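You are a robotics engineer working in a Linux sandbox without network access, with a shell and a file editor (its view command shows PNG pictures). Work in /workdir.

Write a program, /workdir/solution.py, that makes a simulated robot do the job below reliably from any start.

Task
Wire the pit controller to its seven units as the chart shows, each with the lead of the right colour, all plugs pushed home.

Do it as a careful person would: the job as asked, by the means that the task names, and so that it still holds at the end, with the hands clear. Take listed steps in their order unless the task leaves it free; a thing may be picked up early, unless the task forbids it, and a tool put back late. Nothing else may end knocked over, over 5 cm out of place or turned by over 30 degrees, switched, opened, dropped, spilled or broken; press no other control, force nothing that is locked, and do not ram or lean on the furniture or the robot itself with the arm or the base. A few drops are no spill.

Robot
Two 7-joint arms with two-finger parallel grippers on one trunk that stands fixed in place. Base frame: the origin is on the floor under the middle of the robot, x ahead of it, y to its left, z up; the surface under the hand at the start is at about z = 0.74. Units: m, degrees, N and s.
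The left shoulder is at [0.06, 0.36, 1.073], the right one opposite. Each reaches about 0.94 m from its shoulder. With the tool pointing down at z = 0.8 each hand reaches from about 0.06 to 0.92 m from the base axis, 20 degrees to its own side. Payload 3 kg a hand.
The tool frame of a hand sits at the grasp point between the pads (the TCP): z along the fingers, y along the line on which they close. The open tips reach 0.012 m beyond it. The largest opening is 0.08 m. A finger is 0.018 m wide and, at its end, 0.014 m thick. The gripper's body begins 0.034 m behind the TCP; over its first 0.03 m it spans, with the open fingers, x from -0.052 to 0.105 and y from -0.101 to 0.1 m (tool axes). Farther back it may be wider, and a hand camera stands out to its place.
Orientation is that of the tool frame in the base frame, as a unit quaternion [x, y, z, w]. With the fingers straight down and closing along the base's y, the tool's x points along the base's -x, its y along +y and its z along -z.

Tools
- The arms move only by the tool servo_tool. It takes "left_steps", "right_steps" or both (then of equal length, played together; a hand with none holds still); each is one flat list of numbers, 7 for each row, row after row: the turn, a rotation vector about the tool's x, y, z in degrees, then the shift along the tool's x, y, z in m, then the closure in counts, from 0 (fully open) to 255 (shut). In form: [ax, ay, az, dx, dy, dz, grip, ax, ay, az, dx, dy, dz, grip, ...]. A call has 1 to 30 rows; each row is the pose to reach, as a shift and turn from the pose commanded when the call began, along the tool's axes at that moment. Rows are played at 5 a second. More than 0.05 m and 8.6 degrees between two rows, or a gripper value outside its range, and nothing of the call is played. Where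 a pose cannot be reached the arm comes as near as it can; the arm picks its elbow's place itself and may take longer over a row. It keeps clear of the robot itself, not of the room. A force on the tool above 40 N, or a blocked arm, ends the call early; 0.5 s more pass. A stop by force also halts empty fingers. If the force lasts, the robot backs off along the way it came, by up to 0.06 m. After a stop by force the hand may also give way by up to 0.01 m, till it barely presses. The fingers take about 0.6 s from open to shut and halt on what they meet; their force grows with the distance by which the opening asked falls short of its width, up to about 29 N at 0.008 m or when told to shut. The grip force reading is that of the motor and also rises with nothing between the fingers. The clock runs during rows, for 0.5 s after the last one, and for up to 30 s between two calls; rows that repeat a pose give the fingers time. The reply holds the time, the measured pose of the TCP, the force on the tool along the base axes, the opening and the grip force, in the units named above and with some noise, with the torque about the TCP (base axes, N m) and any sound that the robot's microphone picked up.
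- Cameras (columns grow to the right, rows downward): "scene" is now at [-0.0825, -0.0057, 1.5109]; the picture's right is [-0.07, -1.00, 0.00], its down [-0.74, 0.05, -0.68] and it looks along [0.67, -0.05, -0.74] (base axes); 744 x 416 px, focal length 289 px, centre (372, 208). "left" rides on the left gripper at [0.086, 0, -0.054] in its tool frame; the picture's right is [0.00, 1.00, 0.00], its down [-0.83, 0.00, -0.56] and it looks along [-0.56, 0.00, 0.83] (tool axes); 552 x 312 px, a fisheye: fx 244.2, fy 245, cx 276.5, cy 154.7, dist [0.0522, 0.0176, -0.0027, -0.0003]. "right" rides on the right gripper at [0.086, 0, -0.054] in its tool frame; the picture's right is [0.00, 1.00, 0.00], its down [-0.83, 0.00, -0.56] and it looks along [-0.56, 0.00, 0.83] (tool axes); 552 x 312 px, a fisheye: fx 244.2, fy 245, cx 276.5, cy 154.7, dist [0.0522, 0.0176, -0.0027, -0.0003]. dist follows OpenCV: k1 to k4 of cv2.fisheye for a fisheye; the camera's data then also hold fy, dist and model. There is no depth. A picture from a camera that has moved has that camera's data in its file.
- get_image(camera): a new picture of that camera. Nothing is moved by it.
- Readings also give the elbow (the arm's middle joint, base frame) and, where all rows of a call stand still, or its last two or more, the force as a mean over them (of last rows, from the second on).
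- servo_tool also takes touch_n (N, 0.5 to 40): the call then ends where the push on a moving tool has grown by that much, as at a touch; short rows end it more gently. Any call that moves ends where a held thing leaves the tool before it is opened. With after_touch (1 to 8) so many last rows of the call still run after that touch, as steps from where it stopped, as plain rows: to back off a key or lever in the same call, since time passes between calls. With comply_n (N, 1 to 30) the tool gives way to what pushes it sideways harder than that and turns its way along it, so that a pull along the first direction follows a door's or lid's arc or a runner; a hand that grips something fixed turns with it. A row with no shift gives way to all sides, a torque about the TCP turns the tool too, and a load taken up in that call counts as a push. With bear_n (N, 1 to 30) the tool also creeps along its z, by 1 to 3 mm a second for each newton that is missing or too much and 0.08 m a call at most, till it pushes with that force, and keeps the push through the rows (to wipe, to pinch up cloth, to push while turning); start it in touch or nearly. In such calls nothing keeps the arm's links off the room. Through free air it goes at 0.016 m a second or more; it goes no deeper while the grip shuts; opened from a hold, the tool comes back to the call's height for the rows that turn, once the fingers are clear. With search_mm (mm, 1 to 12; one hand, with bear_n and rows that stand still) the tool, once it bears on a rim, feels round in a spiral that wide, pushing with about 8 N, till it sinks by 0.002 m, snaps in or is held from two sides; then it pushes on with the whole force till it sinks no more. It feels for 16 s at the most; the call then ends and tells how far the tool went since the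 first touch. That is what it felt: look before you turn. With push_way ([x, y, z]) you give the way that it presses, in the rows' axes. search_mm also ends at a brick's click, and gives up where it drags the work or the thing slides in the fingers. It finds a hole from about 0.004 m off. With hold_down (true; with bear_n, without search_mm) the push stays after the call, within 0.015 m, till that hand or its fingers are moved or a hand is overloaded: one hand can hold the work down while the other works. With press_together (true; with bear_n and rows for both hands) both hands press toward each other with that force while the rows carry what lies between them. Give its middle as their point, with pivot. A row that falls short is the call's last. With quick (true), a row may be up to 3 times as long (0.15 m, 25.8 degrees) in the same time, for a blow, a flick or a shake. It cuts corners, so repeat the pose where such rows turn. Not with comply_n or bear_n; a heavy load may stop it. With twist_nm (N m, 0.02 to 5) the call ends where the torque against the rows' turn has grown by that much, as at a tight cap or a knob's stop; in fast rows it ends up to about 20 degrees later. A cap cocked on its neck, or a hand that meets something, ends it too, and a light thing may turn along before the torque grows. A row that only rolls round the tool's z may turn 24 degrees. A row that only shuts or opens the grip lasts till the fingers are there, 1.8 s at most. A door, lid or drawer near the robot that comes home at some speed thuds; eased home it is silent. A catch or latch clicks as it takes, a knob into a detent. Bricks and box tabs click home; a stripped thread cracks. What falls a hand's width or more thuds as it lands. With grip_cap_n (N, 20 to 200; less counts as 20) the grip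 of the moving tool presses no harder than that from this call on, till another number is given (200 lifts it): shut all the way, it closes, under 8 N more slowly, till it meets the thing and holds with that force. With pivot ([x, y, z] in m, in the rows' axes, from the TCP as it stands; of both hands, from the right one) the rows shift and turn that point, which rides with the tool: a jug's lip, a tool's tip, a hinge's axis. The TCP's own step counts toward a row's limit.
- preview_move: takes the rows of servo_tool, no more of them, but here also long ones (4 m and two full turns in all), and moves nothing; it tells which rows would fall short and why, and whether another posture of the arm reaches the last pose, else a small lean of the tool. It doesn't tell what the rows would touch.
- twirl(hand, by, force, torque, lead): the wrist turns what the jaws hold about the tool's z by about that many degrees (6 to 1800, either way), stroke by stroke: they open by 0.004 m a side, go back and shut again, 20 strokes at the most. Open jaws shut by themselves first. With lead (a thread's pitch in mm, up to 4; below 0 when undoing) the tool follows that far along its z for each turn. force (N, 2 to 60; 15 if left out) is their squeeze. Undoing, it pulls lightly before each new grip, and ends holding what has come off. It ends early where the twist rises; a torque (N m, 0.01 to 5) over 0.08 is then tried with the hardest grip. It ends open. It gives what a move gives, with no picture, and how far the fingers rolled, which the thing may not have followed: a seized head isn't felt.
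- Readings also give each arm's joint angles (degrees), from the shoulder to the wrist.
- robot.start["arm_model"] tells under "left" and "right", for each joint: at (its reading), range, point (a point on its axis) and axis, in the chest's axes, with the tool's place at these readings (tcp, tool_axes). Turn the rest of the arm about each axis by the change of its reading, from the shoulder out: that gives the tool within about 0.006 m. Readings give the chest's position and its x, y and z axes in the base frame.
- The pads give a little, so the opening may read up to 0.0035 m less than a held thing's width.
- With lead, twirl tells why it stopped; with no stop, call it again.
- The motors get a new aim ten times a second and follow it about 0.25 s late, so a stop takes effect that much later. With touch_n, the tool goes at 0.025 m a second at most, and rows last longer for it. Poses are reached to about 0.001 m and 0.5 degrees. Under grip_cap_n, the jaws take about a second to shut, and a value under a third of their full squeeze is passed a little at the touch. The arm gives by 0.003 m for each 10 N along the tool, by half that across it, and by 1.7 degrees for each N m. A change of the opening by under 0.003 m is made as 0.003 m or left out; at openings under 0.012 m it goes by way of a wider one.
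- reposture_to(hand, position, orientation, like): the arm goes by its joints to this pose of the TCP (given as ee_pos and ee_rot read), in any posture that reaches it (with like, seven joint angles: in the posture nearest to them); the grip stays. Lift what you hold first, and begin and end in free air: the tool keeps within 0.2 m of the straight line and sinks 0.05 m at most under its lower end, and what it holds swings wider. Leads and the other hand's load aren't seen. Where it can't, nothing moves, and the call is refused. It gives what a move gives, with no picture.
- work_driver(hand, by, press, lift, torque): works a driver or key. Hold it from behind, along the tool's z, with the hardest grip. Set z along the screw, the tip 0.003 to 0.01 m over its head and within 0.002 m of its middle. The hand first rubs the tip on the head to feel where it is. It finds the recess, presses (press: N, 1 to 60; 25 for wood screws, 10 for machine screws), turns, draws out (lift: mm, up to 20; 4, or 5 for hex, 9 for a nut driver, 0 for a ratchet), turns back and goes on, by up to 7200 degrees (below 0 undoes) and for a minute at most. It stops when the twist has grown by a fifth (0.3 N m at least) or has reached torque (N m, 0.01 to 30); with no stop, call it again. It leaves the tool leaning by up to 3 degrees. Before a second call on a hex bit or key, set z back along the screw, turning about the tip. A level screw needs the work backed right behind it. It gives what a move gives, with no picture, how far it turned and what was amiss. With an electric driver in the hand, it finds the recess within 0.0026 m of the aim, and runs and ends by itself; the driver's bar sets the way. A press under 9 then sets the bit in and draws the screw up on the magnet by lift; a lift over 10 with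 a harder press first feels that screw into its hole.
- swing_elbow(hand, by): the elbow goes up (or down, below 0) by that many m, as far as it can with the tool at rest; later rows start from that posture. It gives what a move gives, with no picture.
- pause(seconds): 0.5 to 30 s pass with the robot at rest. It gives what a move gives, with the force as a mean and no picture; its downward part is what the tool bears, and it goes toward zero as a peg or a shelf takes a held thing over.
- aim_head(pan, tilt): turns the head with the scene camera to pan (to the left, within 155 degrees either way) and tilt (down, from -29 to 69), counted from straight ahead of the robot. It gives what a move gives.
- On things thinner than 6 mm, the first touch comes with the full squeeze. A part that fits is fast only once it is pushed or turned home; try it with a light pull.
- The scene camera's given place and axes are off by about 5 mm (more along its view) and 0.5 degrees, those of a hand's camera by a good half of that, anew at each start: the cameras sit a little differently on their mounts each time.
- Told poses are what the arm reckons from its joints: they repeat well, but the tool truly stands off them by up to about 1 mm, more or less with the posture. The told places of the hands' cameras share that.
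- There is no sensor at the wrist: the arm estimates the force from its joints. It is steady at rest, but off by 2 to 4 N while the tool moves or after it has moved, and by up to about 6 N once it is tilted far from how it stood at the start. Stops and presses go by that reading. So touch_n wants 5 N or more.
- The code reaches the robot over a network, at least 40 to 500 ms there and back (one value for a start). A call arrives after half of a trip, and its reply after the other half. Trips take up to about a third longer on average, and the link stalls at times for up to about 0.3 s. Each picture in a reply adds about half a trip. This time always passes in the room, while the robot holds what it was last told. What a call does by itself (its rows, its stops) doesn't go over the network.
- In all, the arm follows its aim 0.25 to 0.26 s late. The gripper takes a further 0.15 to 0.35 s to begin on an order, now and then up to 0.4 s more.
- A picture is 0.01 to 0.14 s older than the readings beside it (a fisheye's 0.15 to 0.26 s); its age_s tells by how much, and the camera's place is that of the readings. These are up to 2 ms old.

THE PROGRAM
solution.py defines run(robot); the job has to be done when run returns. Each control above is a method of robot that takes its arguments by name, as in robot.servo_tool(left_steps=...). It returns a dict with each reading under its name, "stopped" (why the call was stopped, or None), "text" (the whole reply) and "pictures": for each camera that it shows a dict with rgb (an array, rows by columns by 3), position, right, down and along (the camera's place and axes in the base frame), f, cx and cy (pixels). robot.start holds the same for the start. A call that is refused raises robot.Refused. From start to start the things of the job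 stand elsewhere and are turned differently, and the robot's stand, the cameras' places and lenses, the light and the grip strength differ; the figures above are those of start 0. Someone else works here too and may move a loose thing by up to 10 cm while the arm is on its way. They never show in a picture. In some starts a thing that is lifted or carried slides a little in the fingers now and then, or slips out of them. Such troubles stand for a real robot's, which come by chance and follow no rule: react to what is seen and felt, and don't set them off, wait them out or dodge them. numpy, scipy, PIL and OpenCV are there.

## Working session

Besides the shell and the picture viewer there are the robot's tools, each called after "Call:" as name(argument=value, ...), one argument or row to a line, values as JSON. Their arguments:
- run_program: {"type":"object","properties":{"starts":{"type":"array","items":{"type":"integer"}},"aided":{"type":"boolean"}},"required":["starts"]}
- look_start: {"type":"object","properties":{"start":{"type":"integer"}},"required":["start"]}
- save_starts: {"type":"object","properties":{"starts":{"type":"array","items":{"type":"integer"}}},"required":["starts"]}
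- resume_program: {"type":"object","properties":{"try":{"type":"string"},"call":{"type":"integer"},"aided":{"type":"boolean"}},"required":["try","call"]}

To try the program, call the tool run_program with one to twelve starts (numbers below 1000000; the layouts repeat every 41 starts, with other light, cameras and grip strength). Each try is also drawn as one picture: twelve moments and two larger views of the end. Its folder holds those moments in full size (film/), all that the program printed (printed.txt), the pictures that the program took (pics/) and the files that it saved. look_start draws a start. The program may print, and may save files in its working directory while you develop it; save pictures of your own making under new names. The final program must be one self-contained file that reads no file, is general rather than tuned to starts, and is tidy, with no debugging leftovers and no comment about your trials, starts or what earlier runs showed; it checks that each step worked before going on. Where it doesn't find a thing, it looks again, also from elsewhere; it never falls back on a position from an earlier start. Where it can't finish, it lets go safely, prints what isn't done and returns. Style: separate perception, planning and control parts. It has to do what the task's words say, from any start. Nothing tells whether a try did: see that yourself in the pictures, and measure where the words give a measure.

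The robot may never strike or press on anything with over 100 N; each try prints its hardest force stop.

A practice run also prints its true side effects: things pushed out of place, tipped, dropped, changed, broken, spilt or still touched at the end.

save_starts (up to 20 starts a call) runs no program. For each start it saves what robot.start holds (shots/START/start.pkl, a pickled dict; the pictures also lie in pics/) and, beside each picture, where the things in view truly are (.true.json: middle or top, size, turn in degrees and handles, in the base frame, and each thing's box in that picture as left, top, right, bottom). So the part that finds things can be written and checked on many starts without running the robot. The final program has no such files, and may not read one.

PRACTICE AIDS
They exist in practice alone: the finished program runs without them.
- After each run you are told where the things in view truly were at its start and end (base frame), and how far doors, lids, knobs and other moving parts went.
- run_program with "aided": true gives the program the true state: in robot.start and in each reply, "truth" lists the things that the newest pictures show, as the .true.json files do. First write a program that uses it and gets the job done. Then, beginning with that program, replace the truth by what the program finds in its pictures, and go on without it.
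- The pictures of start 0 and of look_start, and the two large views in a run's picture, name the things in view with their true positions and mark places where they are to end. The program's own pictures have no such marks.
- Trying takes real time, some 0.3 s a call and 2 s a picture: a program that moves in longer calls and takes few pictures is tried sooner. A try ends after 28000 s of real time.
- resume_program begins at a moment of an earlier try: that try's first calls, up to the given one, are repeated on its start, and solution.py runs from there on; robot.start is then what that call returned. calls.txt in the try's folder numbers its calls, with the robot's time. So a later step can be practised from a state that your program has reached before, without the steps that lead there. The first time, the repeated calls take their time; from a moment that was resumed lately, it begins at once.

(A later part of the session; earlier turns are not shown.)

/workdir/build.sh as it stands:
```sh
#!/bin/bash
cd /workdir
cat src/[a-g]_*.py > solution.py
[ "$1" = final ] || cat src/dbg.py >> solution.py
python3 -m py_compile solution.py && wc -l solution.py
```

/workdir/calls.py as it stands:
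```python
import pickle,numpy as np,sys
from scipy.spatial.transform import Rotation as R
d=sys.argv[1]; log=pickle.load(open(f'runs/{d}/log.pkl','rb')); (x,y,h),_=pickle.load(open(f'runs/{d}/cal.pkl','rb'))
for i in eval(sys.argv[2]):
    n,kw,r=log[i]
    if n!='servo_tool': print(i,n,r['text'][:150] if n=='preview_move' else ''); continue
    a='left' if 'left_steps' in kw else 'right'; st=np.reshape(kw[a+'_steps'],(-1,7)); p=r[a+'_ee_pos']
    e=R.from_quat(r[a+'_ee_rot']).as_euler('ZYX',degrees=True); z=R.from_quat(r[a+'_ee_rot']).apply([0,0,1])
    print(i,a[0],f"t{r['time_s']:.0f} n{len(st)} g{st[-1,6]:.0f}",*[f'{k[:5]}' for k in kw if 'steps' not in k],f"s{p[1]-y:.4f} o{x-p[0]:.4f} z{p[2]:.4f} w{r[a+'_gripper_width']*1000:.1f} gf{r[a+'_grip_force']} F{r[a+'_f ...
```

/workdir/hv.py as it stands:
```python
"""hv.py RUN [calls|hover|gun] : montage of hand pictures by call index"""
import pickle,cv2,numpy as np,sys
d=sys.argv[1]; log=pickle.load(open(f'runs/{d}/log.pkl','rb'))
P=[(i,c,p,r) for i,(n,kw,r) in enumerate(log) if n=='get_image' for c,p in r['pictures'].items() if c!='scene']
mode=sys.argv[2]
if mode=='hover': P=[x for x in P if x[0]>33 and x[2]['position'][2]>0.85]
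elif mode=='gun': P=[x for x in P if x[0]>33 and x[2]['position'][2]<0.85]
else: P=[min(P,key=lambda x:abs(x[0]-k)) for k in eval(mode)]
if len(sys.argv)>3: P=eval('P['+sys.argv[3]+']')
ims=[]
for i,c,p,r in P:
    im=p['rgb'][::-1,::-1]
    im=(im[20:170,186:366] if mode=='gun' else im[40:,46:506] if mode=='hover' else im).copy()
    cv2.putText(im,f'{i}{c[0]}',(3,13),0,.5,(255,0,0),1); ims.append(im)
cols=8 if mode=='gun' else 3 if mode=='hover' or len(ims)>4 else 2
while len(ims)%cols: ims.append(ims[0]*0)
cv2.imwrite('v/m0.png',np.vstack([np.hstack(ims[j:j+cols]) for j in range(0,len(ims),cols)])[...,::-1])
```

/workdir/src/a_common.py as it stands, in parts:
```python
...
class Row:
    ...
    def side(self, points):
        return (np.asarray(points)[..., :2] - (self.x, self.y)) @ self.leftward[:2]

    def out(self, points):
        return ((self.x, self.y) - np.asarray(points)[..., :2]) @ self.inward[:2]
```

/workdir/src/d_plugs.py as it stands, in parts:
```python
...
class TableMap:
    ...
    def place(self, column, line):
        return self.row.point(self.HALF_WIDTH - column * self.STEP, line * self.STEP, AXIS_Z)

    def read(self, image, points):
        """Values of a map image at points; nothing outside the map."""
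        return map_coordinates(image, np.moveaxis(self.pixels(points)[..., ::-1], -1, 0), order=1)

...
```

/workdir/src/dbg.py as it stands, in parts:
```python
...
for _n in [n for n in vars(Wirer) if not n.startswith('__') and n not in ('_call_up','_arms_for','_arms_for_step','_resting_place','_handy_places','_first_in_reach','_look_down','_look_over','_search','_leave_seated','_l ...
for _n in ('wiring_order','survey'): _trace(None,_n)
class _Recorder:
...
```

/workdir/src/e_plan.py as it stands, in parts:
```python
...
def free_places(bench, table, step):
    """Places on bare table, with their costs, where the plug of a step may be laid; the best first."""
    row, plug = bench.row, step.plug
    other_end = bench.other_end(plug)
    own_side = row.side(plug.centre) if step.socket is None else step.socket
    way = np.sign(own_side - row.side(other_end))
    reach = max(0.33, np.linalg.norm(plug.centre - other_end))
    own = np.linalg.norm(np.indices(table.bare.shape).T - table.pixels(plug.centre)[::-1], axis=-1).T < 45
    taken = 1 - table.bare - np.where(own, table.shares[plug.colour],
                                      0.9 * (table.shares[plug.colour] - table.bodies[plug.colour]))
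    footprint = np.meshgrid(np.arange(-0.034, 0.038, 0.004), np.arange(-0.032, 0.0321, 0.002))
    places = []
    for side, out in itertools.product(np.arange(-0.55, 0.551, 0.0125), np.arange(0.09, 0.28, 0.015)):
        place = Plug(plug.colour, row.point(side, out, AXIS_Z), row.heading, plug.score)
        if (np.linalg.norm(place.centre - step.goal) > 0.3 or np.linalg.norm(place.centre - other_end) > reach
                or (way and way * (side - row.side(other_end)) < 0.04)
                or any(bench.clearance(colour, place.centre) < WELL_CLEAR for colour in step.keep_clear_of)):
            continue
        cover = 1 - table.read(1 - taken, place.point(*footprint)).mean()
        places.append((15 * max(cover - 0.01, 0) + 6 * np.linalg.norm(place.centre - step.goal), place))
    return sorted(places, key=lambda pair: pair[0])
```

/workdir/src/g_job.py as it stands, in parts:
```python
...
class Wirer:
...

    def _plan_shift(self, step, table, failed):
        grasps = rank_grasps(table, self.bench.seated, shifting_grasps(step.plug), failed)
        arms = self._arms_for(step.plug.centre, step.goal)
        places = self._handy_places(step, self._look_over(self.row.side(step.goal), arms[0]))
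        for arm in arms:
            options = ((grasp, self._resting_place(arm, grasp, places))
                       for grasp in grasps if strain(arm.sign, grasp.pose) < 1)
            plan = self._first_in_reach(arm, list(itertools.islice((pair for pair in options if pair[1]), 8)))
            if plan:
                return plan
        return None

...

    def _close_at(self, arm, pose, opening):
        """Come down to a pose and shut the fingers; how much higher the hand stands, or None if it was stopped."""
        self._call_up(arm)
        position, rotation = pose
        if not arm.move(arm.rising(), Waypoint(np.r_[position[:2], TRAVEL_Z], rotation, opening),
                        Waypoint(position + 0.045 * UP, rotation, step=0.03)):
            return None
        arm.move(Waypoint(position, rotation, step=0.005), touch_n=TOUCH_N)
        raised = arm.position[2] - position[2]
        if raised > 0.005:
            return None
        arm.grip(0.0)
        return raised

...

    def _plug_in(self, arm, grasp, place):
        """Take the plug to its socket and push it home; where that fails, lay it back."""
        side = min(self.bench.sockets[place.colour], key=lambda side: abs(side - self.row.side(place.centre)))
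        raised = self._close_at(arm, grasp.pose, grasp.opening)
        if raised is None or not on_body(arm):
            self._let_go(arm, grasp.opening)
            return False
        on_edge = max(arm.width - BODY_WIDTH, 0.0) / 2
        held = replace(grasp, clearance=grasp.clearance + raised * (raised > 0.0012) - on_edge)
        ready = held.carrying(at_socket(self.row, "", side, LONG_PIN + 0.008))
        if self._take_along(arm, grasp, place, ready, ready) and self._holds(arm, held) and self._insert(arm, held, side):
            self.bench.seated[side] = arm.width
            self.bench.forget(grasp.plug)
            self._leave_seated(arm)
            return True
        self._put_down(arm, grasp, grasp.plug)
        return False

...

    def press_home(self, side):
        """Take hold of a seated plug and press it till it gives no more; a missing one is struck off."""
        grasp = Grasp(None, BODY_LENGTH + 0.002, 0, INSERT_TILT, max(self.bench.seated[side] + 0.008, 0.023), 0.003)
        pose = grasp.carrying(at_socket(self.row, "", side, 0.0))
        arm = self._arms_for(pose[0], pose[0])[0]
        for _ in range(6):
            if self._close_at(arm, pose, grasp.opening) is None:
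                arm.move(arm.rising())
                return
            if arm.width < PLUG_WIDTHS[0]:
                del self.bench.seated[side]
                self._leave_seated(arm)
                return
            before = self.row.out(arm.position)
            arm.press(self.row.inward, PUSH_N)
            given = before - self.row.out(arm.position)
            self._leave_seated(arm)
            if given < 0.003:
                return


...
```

```bash
cd /workdir && python3 - <<'E'
p='/workdir/src/e_plan.py'; s=open(p).read()
s=s.replace("""        if (np.linalg.norm(place.centre - step.goal) > 0.3 or np.linalg""","""        detour = np.hypot(2 * (side - row.side(step.goal)), out - row.out(step.goal))
        if (detour > 0.6 or np.linalg""")
s=s.replace("6 * np.linalg.norm(place.centre - step.goal), place))","5 * detour, place))")
open(p,'w').write(s)
E
python3 t7.py 2>&1 | sed 's/np.float64//g' | grep '>' ; ./build.sh
```

```text
    whi(0.03,0.11)>r0(0.02,0.17) whi(-0.02,0.10)>r0(-0.01,0.20) blu(0.22,0.16)>l0(0.22,0.24) blu(0.27,0.14)>l0(0.27,0.23) yel(0.34,0.12)>l0(0.35,0.20) yel(0.39,0.10)>l0(0.41,0.14) 0.2
    whi(-0.04,0.08)>r0(-0.04,0.25) whi(0.01,0.09)>l0(-0.00,0.18) blu(0.28,0.04)>l30(0.27,0.23) blu(0.22,0.04)>l30(0.22,0.24) yel(0.38,0.05)>l0(0.39,0.16) 0.1
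    bla(0.13,0.12)>l0(0.20,0.27) whi(-0.02,0.06)>r30(-0.03,0.23) whi(0.02,0.09)>r0(0.02,0.17) blu(0.19,0.07)>l0(0.20,0.27) blu(0.24,0.05)>l30(0.25,0.23) 0.2
    whi(-0.05,0.07)>r0(-0.04,0.25) whi(0.01,0.08)>r0(0.01,0.16) blu(0.21,0.03)>l30(0.10,0.24) blu(0.26,0.03)>l30(0.26,0.22) yel(0.36,0.11)>l0(0.37,0.16) yel(0.30,0.12)>l0(0.31,0.21) 0.1
    whi(0.04,0.07)>r30(0.04,0.18) whi(-0.01,0.10)>l0(-0.01,0.20) blu(0.29,0.05)>l0(0.44,0.09) blu(0.24,0.08)>l0(0.24,0.24) yel(0.32,0.14)>r0(0.32,0.27) 0.1
    whi(0.02,0.09)>l0(0.02,0.16) whi(-0.03,0.10)>l0(-0.03,0.23) blu(0.25,0.14)>r0(0.24,0.24) blu(0.19,0.13)>r0(0.20,0.26) yel(0.29,0.10)>r0(0.29,0.23) yel(0.34,0.11)>l0(0.36,0.18) 0.2
    whi(-0.07,0.04)>r30(-0.33,0.14) whi(-0.03,0.07)>r30(-0.00,0.18) blu(0.26,0.03)>l30(0.25,0.23) blu(0.20,0.03)>l30(0.19,0.25) yel(0.32,0.07)>l0(0.31,0.21) yel(0.37,0.07)>l0(0.37,0.17) 0.2
1497 solution.py
```

Call:
run_program(
  starts=[5,9,14,26],
  aided=true,
)

```text
start 5: the program ran to its end; ended at 2070 s after 936 calls; force stops 2, the hardest at 40 N; side effects: none; picture: runs/011_start5/film.png
truly, at the start (base frame, m): black lead middle [0.369, 0.059, 0.743]; black plug middle [0.508, 0.066, 0.747], turned -124.0 degrees; black plug middle [0.478, 0.021, 0.747], turned -124.0 degrees; red lead middle [0.34, -0.149, 0.743]; red plug middle [0.475, -0.175, 0.747], turned -112.0 degrees; red plug middle [0.454, -0.225, 0.747], turned -112.0 degrees; yellow lead middle [0.347, 0.231, 0.743]; yellow plug middle [0.478, 0.27, 0.747], turned -85.0 degrees; yellow plug middle [0.483, 0.216, 0.747], turned -85.0 degrees; purple lead middle [0.392, -0.394, 0.744]; purple plug middle [0.519, -0.446, 0.747], turned -123.0 degrees; purple plug middle [0.488, -0.491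, 0.747], turned -123.0 degrees; green lead middle [0.412, -0.321, 0.744]; green plug middle [0.525, -0.268, 0.747], turned -79.0 degrees; green plug middle [0.545, -0.319, 0.747], turned -78.0 degrees; blue lead middle [0.319, 0.114, 0.743]
truly, at the end (base frame, m): black lead middle [0.473, 0.149, 0.76]; black plug middle [0.571, 0.31, 0.78], turned -90.0 degrees; black plug middle [0.571, -0.003, 0.78], turned -91.0 degrees; red lead middle [0.456, 0.088, 0.758]; red plug middle [0.571, 0.21, 0.78], turned -91.0 degrees; red plug middle [0.571, -0.039, 0.78], turned -91.0 degrees; yellow lead middle [0.44, 0.069, 0.758]; yellow plug middle [0.571, 0.115, 0.78], turned -91.0 degrees; yellow plug middle [0.571, 0.033, 0.78], turned -91.0 degrees; purple lead middle [0.479, -0.248, 0.755]; purple plug middle [0.546, -0.443, 0.748], turned 21.0 degrees; purple plug middle [0.571, -0.111, 0.78], turned -90.0 degrees; green lead middle [0.459, -0.205, 0.755]; green plug middle [0.563, -0.075, 0.78], turned -91.0 degrees; green plug middle [0.563, -0.33, 0.78], turned -90.0 degrees; blue lead middle [0.454, -0.292, 0.76]
Not done: purple plug in the unit for port E.

start 9: the program ran to its end; ended at 810 s after 360 calls; force stops 21, the hardest at 57 N; side effects: wr red lead is still touched; picture: runs/011_start9/film.png
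truly, at the start (base frame, m): black lead middle [0.53, 0.033, 0.743]; black plug middle [0.658, 0.081, 0.747], turned -81.0 degrees; black plug middle [0.667, 0.028, 0.747], turned -81.0 degrees; red lead middle [0.539, -0.256, 0.744]; red plug middle [0.657, -0.186, 0.747], turned -71.0 degrees; red plug middle [0.675, -0.237, 0.747], turned -72.0 degrees; yellow lead middle [0.579, 0.27, 0.743]; yellow plug middle [0.714, 0.294, 0.747], turned -91.0 degrees; yellow plug middle [0.713, 0.24, 0.747], turned -91.0 degrees; purple lead middle [0.459, -0.353, 0.742]; purple plug middle [0.595, -0.362, 0.747], turned -105.0 degrees; purple plug middle [0.581, -0.414, 0.747], turned -105.0 degrees; green lead middle [0.595, -0.324, 0.744]; green plug middle [0.723, -0.328, 0.747], turned -102.0 degrees; green plug middle [0.713, -0.38, 0.747], turned -105.0 degrees; blue lead middle [0.62, 0.166, 0.743]
truly, at the end (base frame, m): black lead middle [0.672, 0.153, 0.759]; black plug middle [0.771, 0.31, 0.78], turned -90.0 degrees; black plug middle [0.771, -0.003, 0.78], turned -90.0 degrees; red lead middle [0.686, 0.044, 0.837]; red plug middle [0.77, 0.209, 0.781], turned -87.0 degrees; red plug middle [0.765, -0.039, 0.781], turned -90.0 degrees; yellow lead middle [0.479, 0.348, 0.743]; yellow plug middle [0.619, 0.295, 0.747], turned -120.0 degrees; yellow plug middle [0.553, 0.244, 0.747], turned -118.0 degrees; purple lead middle [0.459, -0.353, 0.742]; purple plug middle [0.595, -0.362, 0.747], turned -105.0 degrees; purple plug middle [0.581, -0.414, 0.747], turned -105.0 degrees; green lead middle [0.701, -0.141, 0.81]; green plug middle [0.762, -0.33, 0.78], turned -91.0 degrees; green plug middle [0.655, 0.029, 0.829], turned 76.0 degrees; blue lead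 middle [0.437, 0.193, 0.74]
Stopped: -0.9562499999999796 is not a number from 0 to 255
Not done: yellow plug in port A, yellow plug in the unit for port A, green plug in port D, purple plug in port E, purple plug in the unit for port E, white plug in port F, white plug in the unit for port F, blue plug in port G, blue plug in the unit for port G.

start 14: the program ran to its end; ended at 2292 s after 936 calls; force stops 0; side effects: none; picture: runs/011_start14/film.png
truly, at the start (base frame, m): black lead middle [0.468, 0.075, 0.743]; black plug middle [0.585, 0.148, 0.747], turned -69.0 degrees; black plug middle [0.603, 0.097, 0.747], turned -69.0 degrees; red lead middle [0.463, -0.157, 0.745]; red plug middle [0.57, -0.07, 0.747], turned -62.0 degrees; red plug middle [0.594, -0.118, 0.747], turned -63.0 degrees; yellow lead middle [0.503, 0.454, 0.743]; yellow plug middle [0.64, 0.457, 0.747], turned -100.0 degrees; yellow plug middle [0.631, 0.404, 0.747], turned -100.0 degrees; purple lead middle [0.484, -0.257, 0.743]; purple plug middle [0.614, -0.288, 0.747], turned -112.0 degrees; purple plug middle [0.595, -0.339, 0.747], turned -116.0 degrees; green lead middle [0.449, -0.137, 0.745]; green plug middle [0.57, -0.164, 0.748], turned 85.0 degrees; green plug middle [0.547, -0.21, 0.747], turned 44.0 degrees; blue lead middle [0.51, 0.279, 0.743]
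truly, at the end (base frame, m): black lead middle [0.573, 0.253, 0.757]; black plug middle [0.671, 0.41, 0.78], turned -90.0 degrees; black plug middle [0.671, 0.097, 0.78], turned -90.0 degrees; red lead middle [0.581, 0.16, 0.762]; red plug middle [0.671, 0.31, 0.78], turned -90.0 degrees; red plug middle [0.671, 0.061, 0.78], turned -88.0 degrees; yellow lead middle [0.547, 0.254, 0.751]; yellow plug middle [0.618, 0.439, 0.747], turned -32.0 degrees; yellow plug middle [0.671, 0.133, 0.78], turned -90.0 degrees; purple lead middle [0.545, -0.083, 0.755]; purple plug middle [0.671, -0.011, 0.78], turned -91.0 degrees; purple plug middle [0.671, -0.155, 0.78], turned -90.0 degrees; green lead middle [0.585, -0.063, 0.763]; green plug middle [0.663, 0.025, 0.78], turned -90.0 degrees; green plug middle [0.663, -0.23, 0.78], turned -90.0 degrees; blue lead middle [0.551, -0.195, 0.758]
Not done: yellow plug in the unit for port A, white plug in port F, white plug in the unit for port F.

start 26: the program ran to its end; ended at 2044 s after 882 calls; force stops 31, the hardest at 65 N; side effects: none; picture: runs/011_start26/film.png
truly, at the start (base frame, m): black lead middle [0.537, 0.036, 0.743]; black plug middle [0.674, 0.04, 0.747], turned -100.0 degrees; black plug middle [0.665, -0.014, 0.747], turned -100.0 degrees; red lead middle [0.465, -0.238, 0.743]; red plug middle [0.599, -0.207, 0.747], turned -89.0 degrees; red plug middle [0.6, -0.261, 0.747], turned -89.0 degrees; yellow lead middle [0.493, 0.245, 0.743]; yellow plug middle [0.628, 0.227, 0.747], turned -109.0 degrees; yellow plug middle [0.611, 0.176, 0.747], turned -109.0 degrees; purple lead middle [0.55, -0.401, 0.749]; purple plug middle [0.67, -0.461, 0.747], turned -128.0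 degrees; purple plug middle [0.637, -0.504, 0.747], turned -128.0 degrees; green lead middle [0.476, -0.432, 0.743]; green plug middle [0.577, -0.352, 0.747], turned -64.0 degrees; green plug middle [0.601, -0.401, 0.747], turned -64.0 degrees; blue lead middle [0.567, 0.112, 0.743]
truly, at the end (base frame, m): black lead middle [0.622, 0.101, 0.765]; black plug middle [0.721, 0.26, 0.78], turned -90.0 degrees; black plug middle [0.718, -0.053, 0.78], turned -90.0 degrees; red lead middle [0.613, 0.023, 0.758]; red plug middle [0.721, 0.16, 0.78], turned -90.0 degrees; red plug middle [0.721, -0.089, 0.78], turned -90.0 degrees; yellow lead middle [0.602, 0.065, 0.762]; yellow plug middle [0.721, 0.065, 0.78], turned -90.0 degrees; yellow plug middle [0.721, -0.017, 0.78], turned -90.0 degrees; purple lead middle [0.593, -0.227, 0.759]; purple plug middle [0.721, -0.161, 0.78], turned -91.0 degrees; purple plug middle [0.721, -0.305, 0.78], turned -90.0 degrees; green lead middle [0.612, -0.248, 0.768]; green plug middle [0.713, -0.125, 0.78], turned -91.0 degrees; green plug middle [0.713, -0.38, 0.78], turned -90.0 degrees; blue lead middle [0.601, -0.342, 0.76]
All plugs are home.
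```

```bash
cd /workdir; cat > tr.sh <<'E'
#!/bin/bash
# tr.sh RUN [all]: short trace, one line per operation
python3 - "$@" <<'P'
import sys,re
L=open(f'/workdir/runs/{sys.argv[1]}/trace.txt').read().split('\n'); cur=''; out=[]
def sh(s): return re.sub(r'(?<![0-9])0\.([0-9])',r'.\1',s).replace('turn0 ','').replace('tilt30 ','').replace('tilt0','V').replace('stopped in row','STOP')
for l in L:
    m=re.match(r'(\d+)-(\d+) t(\d+) (\w+) (.*?)-> (.*)',l)
    if not m:
        if l: out.append((1,l[:150]))
        continue
    a,b,t,n,args,res=m.groups(); r=res.split('|')[0].strip(); ex=res.split('|')[1] if '|' in res else ''
    ex=re.sub(r'stopped in row.*','STOP',ex).replace('snap','').strip()
    if n=='wiring_order': out.append((1,r))
    elif n=='_find':
        if cur: out.append((1,cur))
        cur=f'{a} {r.strip("()")}' if r!='None' else f'{a} {args} notfound'; bad=r=='None'
    elif n=='_close_at' and r=='None': cur+=f' close!{ex}'; bad=1
    elif n=='_close_at' and not (12.5<float(ex.split()[0][1:])<15.5): cur+=' '+ex.split()[0]
    elif n in('_carry','_holds','_insert') and r=='False': cur+=f' {n}!{ex}'; bad=1
    elif n=='_plan_shift' and r=='None': cur+=' noplan'; bad=1
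    elif n in('_plug_in','_shift'):
        g=re.search(r'G\((.*?)\)',args)[1]; g=re.sub(r' w\d+','',g)
        cur+=f' {n[1:5]} {args[0]} {g}'+(' to '+re.search(r'\((s\S+ o\S+)',args.split(')',1)[1])[1] if n=='_shift' else '')+('' if r=='True' else ' FAIL')
        out.append((bad or r!='True' or n=='_shift',cur)); cur=''
    elif n=='press_home':
        if cur.strip(): out.append((1,f'{a} press {args}{cur}'))
        cur=''
    elif n=='wire' and r=='False': out.append((1,cur+f' == {args} failed')); cur=''
ok=0
for bad,s in out:
    if bad or len(sys.argv)>2: print((f'[{ok} ok] ' if ok else '')+sh(s)); ok=0
    else: ok+=1
print(f'[{ok} ok]')
P
E
./tr.sh 011_start9; ./tr.sh 011_start26
```

```text
(black red green purple white blue yellow)
36 blue(s.256 o.029 h-5 q.79)>aside shif l d13 z4 c.24 to s.250 o.225
50 blue(s.203 o.049 h5 q.75)>aside shif l d26 V z4 c.14 to s.200 o.255
64 yellow(s.315 o.072 h-0 q.85)>aside shif l d13 V z4 c.02 to s.325 o.240
78 yellow(s.374 o.103 h-23 q.84)>aside shif l d13 V z4 c.14 to s.375 o.165
[2 ok] 122 red(s-.114 o.126 h18 q.80)>[s.135 o.200 z.747] shif r d13 V z4 c.11 to s.137 o.195
[2 ok] 170 white(s-.069 o.043 h15 q.72)>aside shif r d20 z4 c.32 to s-.075 o.270
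184 white(s-.026 o.071 h5 q.65)>aside shif r d13 V z4 c.04 to s.025 o.150
198 green(s-.072 o.234 h-66 q.65)>S.000 close!w28.2 [s-.079 o.230 z.768]  STOP shif r d6 V z4 c1.19 to s-.025 o.135 FAIL
209 green(s-.071 o.233 h-68 q.63)>S.000 shif r d6 turn15 V z4 c2.27 to s-.025 o.135
[1 ok] 258 green(s-.038 o.159 h-43 q.72)>S.000 shif r d6 V z4 c.31 to s-.013 o.210
272 green(s-.005 o.195 h-20 q.69)>S.000 _holds!w2.2 [s-.000 o.063 z.791] thud plug r d26 z4 c.56 FAIL
284 green(s.033 o.168 h-66 q.78)>S.000 _insert!w13.8 [s-.002 o.062 z.797] plug r d26 z4 c.49 FAIL
302 green(s.049 o.151 h-66 q.70)>S.000 close!w34.6 [s.042 o.147 z.763]  STOP shif r d6 turn-15 V z4 c1.32 to s.025 o.180 FAIL
311 green(s.049 o.156 h149 q.59)>S.000 _carry!w14.1 [s.040 o.166 z.824]  STOP _carry!w14.1 [s.039 o.169 z.824]  STOP shif r d13 turn150 V z4 c4.47 to s.025 o.195
325 green(s.154 o.061 h-155 q1.00)>S.000 noplan == green  failed
REFUSED servo_tool -.9562499999999796 is not a number from 0 to 255
[0 ok]
(black red green purple white blue yellow)
36 blue(s.207 o.034 h-2 q.80)>aside shif l d13 z4 c.23 to s.100 o.240
50 blue(s.256 o.073 h1 q.77)>aside shif l d13 V z4 c.02 to s.250 o.225
64 yellow(s.304 o.125 h-19 q.85)>aside shif l d13 V z4 c.12 to s.312 o.210
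78 yellow(s.355 o.108 h-18 q.85)>aside shif l d13 V z4 c.11 to s.375 o.165
[2 ok] 122 yellow(s.248 o.140 h-13 q.85)>aside _carry!w14.1 [s.254 o.151 z.825]  STOP _carry!w14.1 [s.257 o.153 z.825]  STOP shif l d6 V z4 c.16 to s.300 o.180
136 yellow(s.258 o.160 h-10 q.83)>aside close!w36.0 [s.267 o.141 z.881]  STOP shif l d13 V z4 c.07 to s.300 o.165 FAIL
149 yellow(s.257 o.159 h-10 q.85)>aside close!w68.4 [s.254 o.146 z.889]  STOP shif l d26 V z4 c.16 to s.300 o.165 FAIL
161 yellow(s.257 o.160 h-9 q.85)>aside close!w29.4 [s.268 o.138 z.888]  STOP shif l d13 z4 c.27 to s.300 o.165 FAIL
173 yellow(s.257 o.159 h-9 q.84)>aside close!w40.8 [s.266 o.139 z.890]  STOP shif l d26 z4 c.36 to s.300 o.165 FAIL
[2 ok] 218 white(s-.047 o.078 h8 q.67)>aside shif r d13 V z4 c.06 to s-.038 o.255
232 white(s.008 o.113 h-25 q.66)>aside shif r d13 V z4 c.16 to s.025 o.150
[1 ok] 260 green(s-.175 o.081 h16 q.75)>S.000 shif r d26 V z4 c2.52 to s-.088 o.135
279 green(s-.080 o.131 h34 q.57)>S.000 shif r d6 turn15 V z4 c.92 to s-.038 o.135
[1 ok] 312 purple(s-.281 o.084 h-73 q.77)>S-.036 w3.9 _carry!w3.9 [s-.238 o.102 z.786]  STOP _carry!w3.9 [s-.239 o.099 z.801]  STOP shif r d58 turn30 V z1 c5.12 to s-.150 o.135
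326 purple(s-.260 o.064 h-25 q.70)>S-.036 shif r d20 turn15 V z4 c2.68 to s-.138 o.120
340 purple(s-.140 o.110 h19 q.75)>S-.036 _insert!w14.1 [s-.036 o.061 z.785] plug r d26 z2 c.06 FAIL
[3 ok] 404 white(s-.033 o.156 h86 q.77)>S-.072 shif r d6 V z4 c.55 to s-.100 o.090
418 white(s-.102 o.091 h21 q.63)>S-.072 _insert!w14.1 [s-.071 o.061 z.788] plug r d26 z2 c.00 FAIL
436 white(s-.104 o.092 h28 q.69)>S-.072 _insert!w14.1 [s-.073 o.061 z.790] plug r d26 turn10 z2 c1.03 FAIL
454 white(s-.103 o.090 h31 q.65)>S-.072 _insert!w14.1 [s-.072 o.062 z.791] plug r d26 turn-10 z2 c1.73 FAIL
472 white(s-.105 o.089 h35 q.61)>S-.072 shif r d13 z4 c.39 to s-.100 o.105
486 white(s-.102 o.104 h26 q.66)>S-.072 _insert!w14.1 [s-.072 o.062 z.790] plug r d26 z2 c.00 FAIL
504 white(s-.103 o.103 h32 q.60)>S-.072 _insert!w14.1 [s-.073 o.062 z.794] plug r d26 turn10 z2 c1.03 FAIL
522 white(s-.103 o.101 h35 q.61)>S-.072 _insert!w14.1 [s-.073 o.064 z.790] plug r d28 turn-10 z2 c1.83 FAIL
540 white(s-.105 o.101 h40 q.65)>S-.072 _insert!w14.1 [s-.072 o.064 z.795] plug r d28 z2 c2.70 FAIL
558 white(s-.106 o.101 h44 q.71)>S-.072 _insert!w14.1 [s-.072 o.064 z.795] plug r d28 z2 c2.70 FAIL
576 white(s-.107 o.100 h46 q.61)>S-.072 shif r d13 turn-30 V z4 c.85 to s-.100 o.105
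 == white  failed
592 white(s-.103 o.107 h26 q.69)>aside shif r d20 V z4 c.18 to s-.188 o.255
606 blue(s.103 o.240 h-19 q.82)>[s-.049 o.200 z.747] shif r d13 V z4 c.12 to s-.050 o.240
620 blue(s.249 o.220 h26 q.77)>[s.012 o.200 z.747] shif r d26 V z4 c.43 to s.012 o.195
[2 ok] 667 yellow(s.256 o.159 h-8 q.80)>S.108 w4.2 plug r d26 z4 c.51 FAIL
675 yellow(s.248 o.142 h-15 q.80)>S.108 _carry!w14.1 [s.256 o.170 z.825]  STOP plug r d26 z4 c.54 FAIL
687 yellow(s.246 o.142 h-18 q.76)>S.108 _carry!w15.9 [s.249 o.147 z.765]  STOP _carry!w15.9 [s.243 o.153 z.824]  STOP shif l d13 V z4 c.34 to s.175 o.225
703 yellow(s.268 o.149 h-0 q.82)>S.108 close!w30.6 [s.272 o.165 z.808] plug l d26 z2 c.00 FAIL
711 yellow(s.268 o.150 h-1 q.85)>S.108 w4.5 plug l d26 turn10 z4 c1.79 FAIL
719 yellow(s.265 o.129 h-5 q.87)>S.108 _carry!w14.1 [s.259 o.154 z.858]  STOP plug l d26 z4 c1.93 FAIL
731 yellow(s.262 o.128 h-7 q.90)>S.108 _carry!w14.1 [s.260 o.154 z.849]  STOP plug l d26 turn-10 z4 c1.79 FAIL
743 yellow(s.261 o.128 h-6 q.89)>S.108 shif l d20 V z4 c.12 to s.200 o.090
[3 ok] 850 press .0360  close!w23.1 [s.019 o.037 z.889]
852 press .0720  close!w23.1 [s.027 o.036 z.889]
854 press .1080  close!w23.1 [s.036 o.037 z.889]
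()
[0 ok]
```

```bash
cd /workdir && python3 hv.py 011_start26 "[95,107,121,123,137,150]"; python3 calls.py 011_start26 "range(108,148)" | grep -v -E "get_image|preview" | cut -c1-130
```

```text
109 l t224 n11 g134 s0.1441 o0.0835 z0.8029 w37.5 gf0.1 F[1.0, -1.4, 1.1]  
110 l t226 n10 g134 touch s0.1441 o0.0832 z0.7569 w37.5 gf0.1 F[1.1, -1.3, 0.7]  
111 l t228 n3 g255 s0.1442 o0.0833 z0.7569 w14.1 gf44.0 F[1.0, -1.2, 1.0]  
112 l t229 n1 g255 s0.1446 o0.0836 z0.7619 w14.1 gf44.0 F[1.1, -0.8, -1.3]  
113 l t239 n15 g255 touch s0.0720 o0.0652 z0.7898 w14.1 gf43.8 F[0.0, -0.3, -0.6]  
115 l t240 n10 g255 touch s0.0721 o0.0605 z0.7891 w14.1 gf44.0 F[1.6, -0.5, -0.6]   the force on the tool changed by as much as wa
116 l t244 n5 g255 bear_ push_ searc s0.0715 o0.0428 z0.7899 w14.1 gf44.4 F[-0.1, -0.3, -0.2]   it sank and bears again, or is hel
117 l t246 n8 g255 bear_ push_ s0.0707 o0.0321 z0.7894 w14.1 gf43.7 F[-25.9, 6.3, 6.0] snap 
118 l t249 n3 g182 s0.0708 o0.0322 z0.7894 w23.1 gf0.0 F[1.4, -0.1, -0.1]  
119 l t250 n4 g182 s0.0716 o0.0499 z0.8582 w23.1 gf0.1 F[0.4, -1.0, 0.3]  
120 l t253 n8 g0 s0.1621 o0.1853 z1.0118 w80.1 gf0.0 F[0.9, -1.3, 0.0]  
122 l t256 n6 g0 s0.2487 o0.1171 z0.9230 w80.1 gf0.0 F[1.0, -0.6, 0.9]  
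124 l t259 n5 g0 s0.2481 o0.1853 z1.0112 w80.1 gf0.0 F[1.4, -0.6, 0.7]  
127 l t262 n7 g166 s0.2459 o0.1316 z0.8012 w27.6 gf0.0 F[0.5, -1.5, 0.7]  
128 l t264 n9 g166 touch s0.2462 o0.1328 z0.7567 w27.6 gf0.0 F[0.3, 0.4, 0.2]  
129 l t266 n3 g255 s0.2462 o0.1328 z0.7568 w14.1 gf43.8 F[0.5, 0.4, 0.4]  
130 l t266 n1 g255 s0.2463 o0.1330 z0.7619 w14.1 gf44.1 F[1.1, 0.2, -1.2]  
131 l t271 n8 g255 touch s0.2545 o0.1510 z0.8247 w14.1 gf43.9 F[5.9, -2.9, -0.2]   the force on the tool changed by as much as was
132 l t272 n3 g255 touch s0.2576 o0.1525 z0.8250 w14.1 gf44.4 F[9.2, -6.4, -3.1]   the force on the tool changed by as much as was
133 l t276 n14 g255 touch s0.2579 o0.1543 z0.7589 w14.1 gf43.7 F[5.3, -3.9, 0.7]  
134 l t278 n3 g166 s0.2575 o0.1527 z0.7595 w26.4 gf0.1 F[4.7, -2.0, 0.5]  
135 l t280 n3 g166 s0.2606 o0.1356 z0.8615 w26.4 gf0.0 F[14.5, -3.7, -10.0]   the force on the tool passed its limit at 49 N (the 
136 l t282 n5 g0 s0.2614 o0.1245 z0.8758 w27.3 gf0.2 F[13.7, -3.8, -7.4]   the force on the tool passed its limit at 53 N (the rea
137 l t284 n11 g0 s0.2647 o0.1191 z0.8829 w30.9 gf0.0 F[11.6, -9.5, -6.6]   the force on the tool passed its limit at 48 N (the re
138 reposture_to 
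139 l t286 n3 g0 s0.2744 o0.1193 z0.8919 w25.5 gf0.1 F[18.7, -11.3, -15.2]   the force on the tool passed its limit at 61 N (the r
141 l t292 n6 g0 s0.2516 o0.1198 z0.8967 w79.2 gf0.1 F[12.0, -10.3, -12.3]   the force on the tool passed its limit at 50 N (the r
142 l t295 n11 g0 s0.2524 o0.1215 z0.8954 w78.9 gf0.2 F[9.4, -10.9, -9.8]   the force on the tool passed its limit at 45 N (the re
143 l t297 n4 g0 s0.2490 o0.1212 z0.8999 w79.8 gf0.0 F[12.2, -5.4, -13.9]   the force on the tool passed its limit at 46 N (the re
146 l t299 n6 g166 s0.2670 o0.1410 z0.8812 w36.0 gf8.5 F[20.8, 1.4, -18.3]   the force on the tool passed its limit at 48 N (the r
147 l t300 n3 g140 s0.2659 o0.1413 z0.8815 w36.9 gf2.9 F[21.9, 1.4, -19.1]  
```

View /workdir/v/m0.png

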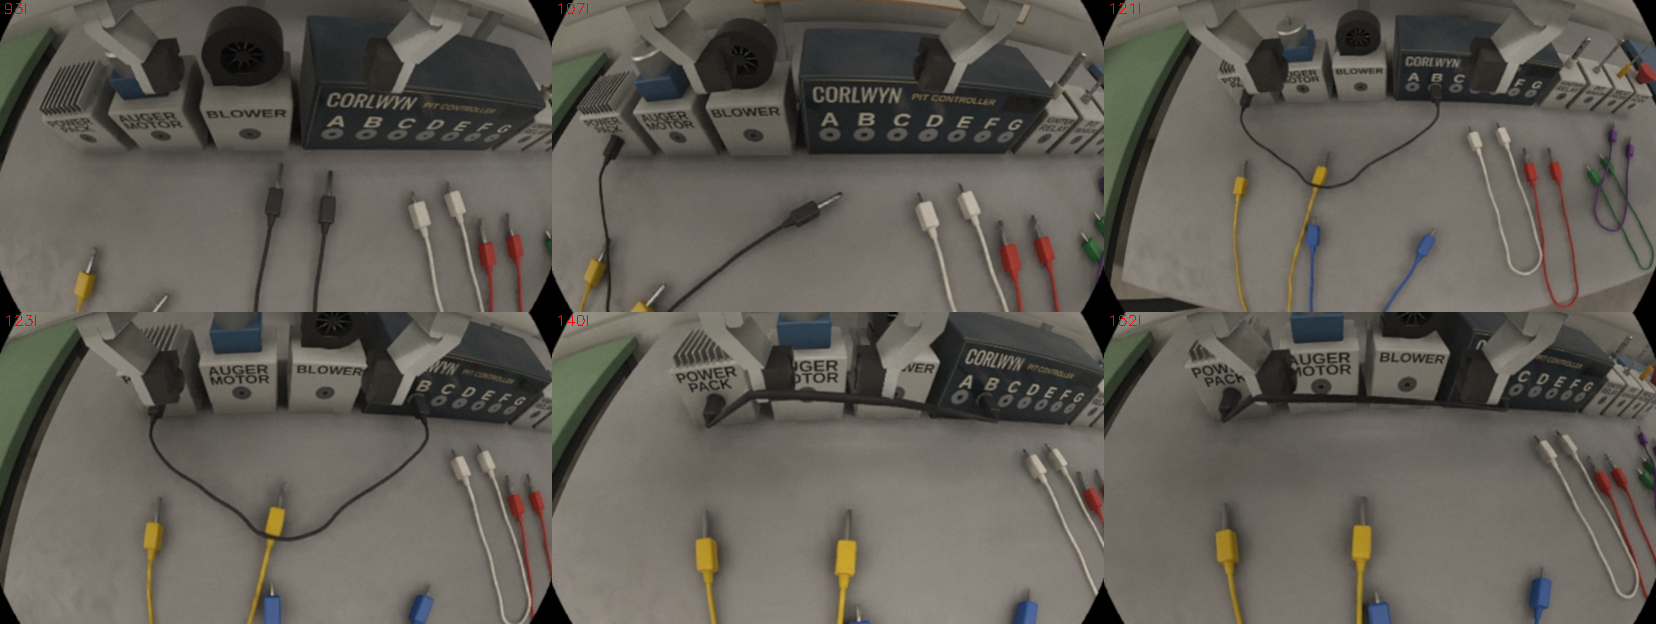

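```bash
cd /workdir && ./tr.sh 011_start5 | cut -c1-150; ./tr.sh 011_start14 | cut -c1-150
```

```text
(black red green purple white blue yellow)
36 blue(s.195 o.128 h14 q.79)>aside shif r d6 V z4 c.30 to s.200 o.255
50 blue(s.244 o.187 h-4 q.79)>aside shif r d13 V z4 c.04 to s.250 o.225
64 yellow(s.290 o.101 h5 q.85)>aside shif r d13 V z4 c.04 to s.300 o.225
78 yellow(s.346 o.151 h-14 q.85)>aside shif r d13 V z4 c.09 to s.362 o.180
[2 ok] 126 white(s.024 o.087 h-18 q.74)>aside shif r d13 V z4 c.11 to s.025 o.165
[2 ok] 176 white(s-.020 o.141 h-4 q.66)>aside shif l d13 V z4 c.04 to s-.013 o.195
190 green(s-.193 o.052 h11 q.75)>S.000 close!w30.5 [s-.197 o.064 z.790] plug r d26 z2 c.00 FAIL
[2 ok] 231 purple(s-.374 o.061 h-72 q.73)>S-.036 noplan == purple  failed
239 purple(s-.373 o.061 h-71 q.74)>aside noplan
244 white(s-.013 o.194 h4 q.62)>[s-.270 o.200 z.747] shif l d13 V z4 c.04 to s-.263 o.225
[2 ok] 293 blue(s.183 o.220 h-23 q.75)>[s-.059 o.200 z.747] shif l d13 V z4 c.14 to s-.063 o.210
307 blue(s.221 o.193 h53 q.77)>[s-.001 o.200 z.747] shif r d13 V z4 c.29 to s-.000 o.195
323 blue(s-.066 o.214 h-27 q.79)>S-.330 _carry!w14.0 [s-.325 o.121 z.830] _carry!w14.0 [s-.297 o.131 z.833] plug r d26 z2 c.00 FAIL
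[1 ok] 349 blue(s-.303 o.099 h-44 q.87)>S-.330 close!w38.1 [s-.293 o.108 z.789] plug r d26 turn20 z4 c1.13 FAIL
362 blue(s-.303 o.098 h-43 q.87)>S-.330 shif r d26 turn15 V z4 c.82 to s-.425 o.090
376 blue(s-.426 o.096 h-57 q.74)>S-.330 close!w39.8 [s-.415 o.103 z.767]  STOP shif r d26 turn30 V z4 c8.18 to s-.400 o.150 FAIL
385 blue(s-.427 o.096 h-57 q.73)>S-.330 close!w40.0 [s-.415 o.102 z.767]  STOP shif r d26 turn30 V z4 c9.62 to s-.400 o.150 FAIL
394 blue(s-.426 o.096 h-57 q.73)>S-.330 close!w31.6 [s-.378 o.127 z.767]  STOP shif r d70 turn30 V z1 c11.19 to s-.400 o.150 FAIL
403 blue(s-.426 o.096 h-57 q.72)>S-.330 close!w40.0 [s-.415 o.104 z.767]  STOP shif r d26 turn30 V z4 c11.16 to s-.400 o.150 FAIL
412 blue(s-.426 o.095 h-57 q.72)>S-.330 close!w31.9 [s-.378 o.126 z.767]  STOP shif r d70 turn30 V z1 c11.57 to s-.400 o.150 FAIL
421 blue(s-.426 o.095 h-57 q.73)>S-.330 close!w39.8 [s-.416 o.102 z.767]  STOP shif r d26 turn30 V z4 c12.11 to s-.400 o.150 FAIL
 == blue  failed
[2 ok] 460 purple(s-.377 o.057 h-69 q.72)>S-.036 noplan == purple  failed
464 blue(s-.426 o.096 h-57 q.72)>S-.330 close!w39.8 [s-.415 o.102 z.767]  STOP shif r d26 turn30 V z4 c7.95 to s-.400 o.150 FAIL
473 blue(s-.426 o.096 h-57 q.71)>S-.330 close!w39.8 [s-.415 o.102 z.767]  STOP shif r d26 turn30 V z4 c9.50 to s-.400 o.150 FAIL
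482 blue(s-.426 o.096 h-57 q.72)>S-.330 close!w39.8 [s-.415 o.103 z.767]  STOP shif r d26 turn30 V z4 c10.68 to s-.388 o.150 FAIL
491 blue(s-.426 o.095 h-57 q.71)>S-.330 close!w31.9 [s-.379 o.126 z.767]  STOP shif r d70 turn30 V z1 c10.16 to s-.400 o.150 FAIL
500 blue(s-.426 o.095 h-57 q.72)>S-.330 close!w32.2 [s-.378 o.127 z.764]  STOP shif r d70 turn30 V z1 c10.78 to s-.388 o.150 FAIL
509 blue(s-.426 o.095 h-57 q.71)>S-.330 close!w39.8 [s-.415 o.103 z.767]  STOP shif r d26 turn30 V z4 c12.34 to s-.400 o.150 FAIL
518 blue(s-.427 o.096 h-57 q.72)>S-.330 close!w31.6 [s-.379 o.126 z.767]  STOP shif r d70 turn30 V z1 c12.75 to s-.388 o.150 FAIL
527 blue(s-.426 o.096 h-58 q.71)>S-.330 close!w40.0 [s-.415 o.103 z.767]  STOP shif r d26 turn30 V z4 c13.40 to s-.388 o.150 FAIL
536 blue(s-.426 o.096 h-57 q.71)>S-.330 close!w32.5 [s-.379 o.126 z.767]  STOP shif r d70 turn30 V z1 c13.68 to s-.388 o.150 FAIL
545 blue(s-.426 o.095 h-57 q.72)>S-.330 close!w31.9 [s-.378 o.127 z.764]  STOP shif r d70 turn30 V z1 c13.82 to s-.388 o.150 FAIL
554 blue(s-.427 o.096 h-57 q.71)>S-.330 close!w31.9 [s-.379 o.126 z.764]  STOP shif r d70 turn30 V z1 c15.29 to s-.388 o.150 FAIL
563 blue(s-.426 o.095 h-57 q.71)>S-.330 close!w31.6 [s-.379 o.127 z.763]  STOP shif r d70 turn30 V z1 c15.90 to s-.388 o.150 FAIL
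 == blue  failed
(purple blue)
642 purple(s-.377 o.058 h-68 q.74)>S-.036 noplan == purple  failed
651 blue(s-.426 o.095 h-57 q.74)>S-.330 close!w31.9 [s-.379 o.127 z.764]  STOP shif r d70 turn30 V z1 c8.66 to s-.400 o.150 FAIL
661 blue(s-.426 o.096 h-57 q.74)>S-.330 close!w32.2 [s-.379 o.127 z.763]  STOP shif r d70 turn30 V z1 c9.57 to s-.400 o.150 FAIL
670 blue(s-.427 o.096 h-58 q.75)>S-.330 close!w40.0 [s-.415 o.102 z.767]  STOP shif r d26 turn30 V z4 c11.00 to s-.388 o.150 FAIL
679 blue(s-.426 o.096 h-57 q.75)>S-.330 close!w27.4 [s-.408 o.106 z.767]  STOP shif r d34 V z4 c7.99 to s-.388 o.150 FAIL
688 blue(s-.426 o.096 h-58 q.75)>S-.330 close!w31.9 [s-.378 o.126 z.763]  STOP shif r d70 turn30 V z1 c10.54 to s-.388 o.150 FAIL
697 blue(s-.426 o.095 h-56 q.75)>S-.330 close!w40.0 [s-.420 o.099 z.767]  STOP shif r d20 turn30 V z4 c7.76 to s-.388 o.150 FAIL
706 blue(s-.426 o.095 h-57 q.75)>S-.330 close!w32.5 [s-.379 o.126 z.763]  STOP shif r d70 turn30 V z1 c10.18 to s-.388 o.150 FAIL
715 blue(s-.426 o.096 h-57 q.75)>S-.330 close!w32.2 [s-.378 o.126 z.763]  STOP shif r d70 turn30 V z1 c11.52 to s-.388 o.150 FAIL
724 blue(s-.426 o.096 h-57 q.75)>S-.330 w2.8 shif r d70 turn30 V z1 c12.08 to s-.388 o.150
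[2 ok] 769 purple(s-.359 o.032 h-72 q.74)>S-.180 noplan == purple  failed
(purple)
853 purple(s-.358 o.031 h-71 q.76)>S-.180 noplan == purple  failed
859 purple(s-.358 o.032 h-71 q.77)>S-.180 noplan == purple  failed
923 press .1904  close!w23.0 [s.116 o.044 z.889]
925 press .2856  close!w23.0 [s.125 o.044 z.889]
[0 ok]
(black red green purple white blue yellow)
36 blue(s.224 o.042 h-1 q.80)>aside shif l d13 z4 c.23 to s.225 o.240
50 blue(s.279 o.046 h-20 q.77)>aside shif l d13 z4 c.32 to s.275 o.225
64 yellow(s.382 o.054 h-9 q.84)>aside shif l d20 V z4 c.09 to s.387 o.165
[3 ok] 123 red(s-.099 o.101 h-64 q.83)>S.036 shif r d13 turn30 V z4 c.94 to s.025 o.210
139 red(s.006 o.213 h-21 q.91)>S.036 w19.6 _insert!w14.3 [s.035 o.062 z.781] plug r d28 z4 c.51 FAIL
157 red(s-.003 o.193 h-12 q.93)>S.036 w19.9 shif r d13 V z4 c.77 to s.050 o.120
171 red(s.026 o.098 h16 q.89)>S.036 close!w33.9 [s.020 o.118 z.762]  STOP shif r d34 turn-15 V z4 c1.50 to s.050 o.120 FAIL
180 red(s.028 o.099 h20 q.92)>S.036 shif r d34 turn-30 z4 c2.45 to s.050 o.120
194 red(s.042 o.124 h17 q.81)>S.036 _insert!w14.0 [s.032 o.058 z.796] plug r d26 z4 c.34 FAIL
[1 ok] 228 white(s-.040 o.078 h1 q.62)>aside shif r d26 V z4 c.17 to s-.038 o.255
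242 white(s.007 o.090 h-32 q.69)>aside shif r d26 turn15 V z4 c.74 to s.050 o.090
256 green(s-.061 o.238 h-143 q.95)>S.000 w.0 shif l d70 turn180 V z1 c3.55 to s-.013 o.135 FAIL
280 green(s-.062 o.240 h-147 q.96)>S.000 w.0 shif l d70 turn165 V z1 c4.60 to s-.013 o.135 FAIL
304 green(s-.062 o.241 h-144 q.96)>S.000 close!w19.6 [s-.043 o.213 z.760]  STOP shif l d46 turn180 V z1 c5.20 to s-.013 o.135 FAIL
327 green(s-.065 o.239 h-146 q.96)>S.000 close!w19.9 [s-.040 o.200 z.759]  STOP shif l d58 turn180 V z1 c4.37 to s-.013 o.135 FAIL
350 green(s-.061 o.232 h-147 q.64)>S.000 w7.0 shif l d34 turn165 V z4 c2.74 to s-.013 o.135
366 green(s-.032 o.131 h-84 q.78)>S.000 shif r d6 V z4 c.56 to s-.013 o.105
394 green(s-.035 o.098 h-33 q.85)>S.000 shif r d6 z4 c1.70 to s-.000 o.225
[1 ok] 422 green(s-.052 o.170 h-75 q.73)>S-.255 _insert!w14.0 [s-.255 o.061 z.784] plug r d26 z2 c.00 FAIL
440 green(s-.052 o.168 h-64 q.73)>S-.255 _insert!w14.0 [s-.255 o.062 z.789] plug r d26 turn10 z2 c1.03 FAIL
458 green(s-.052 o.171 h-55 q.68)>S-.255 shif r d13 V z4 c.29 to s-.150 o.135
472 green(s-.148 o.133 h-25 q.80)>S-.255 _insert!w14.3 [s-.256 o.062 z.789] plug r d26 z2 c.00 FAIL
 == green  failed
492 white(s-.043 o.057 h-72 q.65)>aside noplan
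496 green(s-.148 o.134 h-27 q.78)>aside shif r d13 V z4 c.15 to s-.175 o.255
[2 ok] 540 white(s.189 o.044 h72 q.64)>S-.072 noplan == white  failed
548 green(s-.147 o.188 h-48 q.77)>aside shif l d6 turn-15 V z4 c1.43 to s-.150 o.255
562 blue(s.179 o.223 h-24 q.76)>[s-.024 o.200 z.747] shif l d13 V z4 c.14 to s-.025 o.180
576 blue(s.271 o.210 h63 q.69)>[s.037 o.200 z.747] shif l d13 V z4 c.33 to s.025 o.165
[2 ok] 621 white(s.190 o.045 h73 q.68)>aside noplan
[1 ok] 641 yellow(s.406 o.062 h56 q.79)>S.190 noplan == yellow  failed
[1 ok] 661 white(s.189 o.045 h72 q.72)>S-.072 noplan == white  failed
669 yellow(s.405 o.062 h57 q.79)>S.190 noplan == yellow  failed
(white yellow)
744 white(s.185 o.030 h76 q.64)>[s.017 o.200 z.747] noplan == white  failed
750 white(s.184 o.029 h74 q.64)>aside noplan
756 yellow(s.406 o.062 h57 q.80)>S.190 noplan == yellow  failed
760 white(s.185 o.030 h76 q.65)>[s.017 o.200 z.747] noplan == white  failed
764 yellow(s.406 o.062 h57 q.79)>S.190 noplan == yellow  failed
(white yellow)
840 white(s.185 o.029 h76 q.61)>[s.016 o.200 z.747] noplan == white  failed
846 white(s.185 o.029 h76 q.62)>aside noplan
854 yellow(s.405 o.062 h57 q.79)>S.190 noplan == yellow  failed
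858 white(s.185 o.029 h75 q.65)>[s.017 o.200 z.747] noplan == white  failed
862 yellow(s.405 o.062 h56 q.81)>S.190 noplan == yellow  failed
[0 ok]
```

```bash
cd /workdir && cat > ins.py <<'E'
import pickle,numpy as np,sys,re
allrows='all' in sys.argv
for d in [a for a in sys.argv[1:] if a!='all']:
    log=pickle.load(open(f'runs/{d}/log.pkl','rb')); (x,y,h),_=pickle.load(open(f'runs/{d}/cal.pkl','rb'))
    col=None; out=[]; n=0
    for l in open(f'runs/{d}/trace.txt'):
        m=re.search(r' _find (\w+).*?h(\S+)',l)
        if m: col=m[1]; hd=m[2]
        m=re.match(r'(\d+)-(\d+) t\d+ _insert (\w+) G\(d(\d+) turn(\S+).* z(\S+) c\S+ (\S+) -> (\w+)',l)
        if not m: continue
        a=m[3]; s=f'{m[1]} {col[:3]} {a[0]} h{hd} t{m[5]} z{m[6]}:'; p0=np.array(log[int(m[1])-1][2][a+'_ee_pos']); k=0
        for i in range(int(m[1]),int(m[2])+1):
            nn,kw,r=log[i]
            if nn!='servo_tool' or not('touch_n' in kw or 'bear_n' in kw): continue
            p=r[a+'_ee_pos']; go=(x-p[0])-(p[1]-y)*np.radians(h); k+=1
            s+=f" {'S' if 'search_mm' in kw else 'T' if 'touch_n' in kw else 'P'}{go*1000-int(m[4]):.1f}"+(f"({r['time_s']-log[i-1][2]['time_s']:.0f}s {(p[1]-p0[1])*1000:.1f},{(p[2]-p0[2])*1000:.1f})" if 'search_mm' in kw else '')+('*' if 'snap' in (r.get('heard') or '') else '')
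        n+=1
        if allrows or k>3 or m[8]!='True': out.append(s)
    print(d,n)
    for i in range(0,len(out),2): print('  '+' | '.join(f'{o:66s}' for o in out[i:i+2]))
E
python3 ins.py all 011_start26 011_start14
```

```text
Traceback (most recent call last):
  File "/workdir/ins.py", line 11, in <module>
    a=m[3]; s=f'{m[1]} {col[:3]} {a[0]} h{hd} t{m[5]} z{m[6]}:'; p0=np.array(log[int(m[1])-1][2][a+'_ee_pos']); k=0
                                                                             ~~~~~~~~~~~~~~~~~~~^^^^^^^^^^^^^
KeyError: 'left_ee_pos'
```

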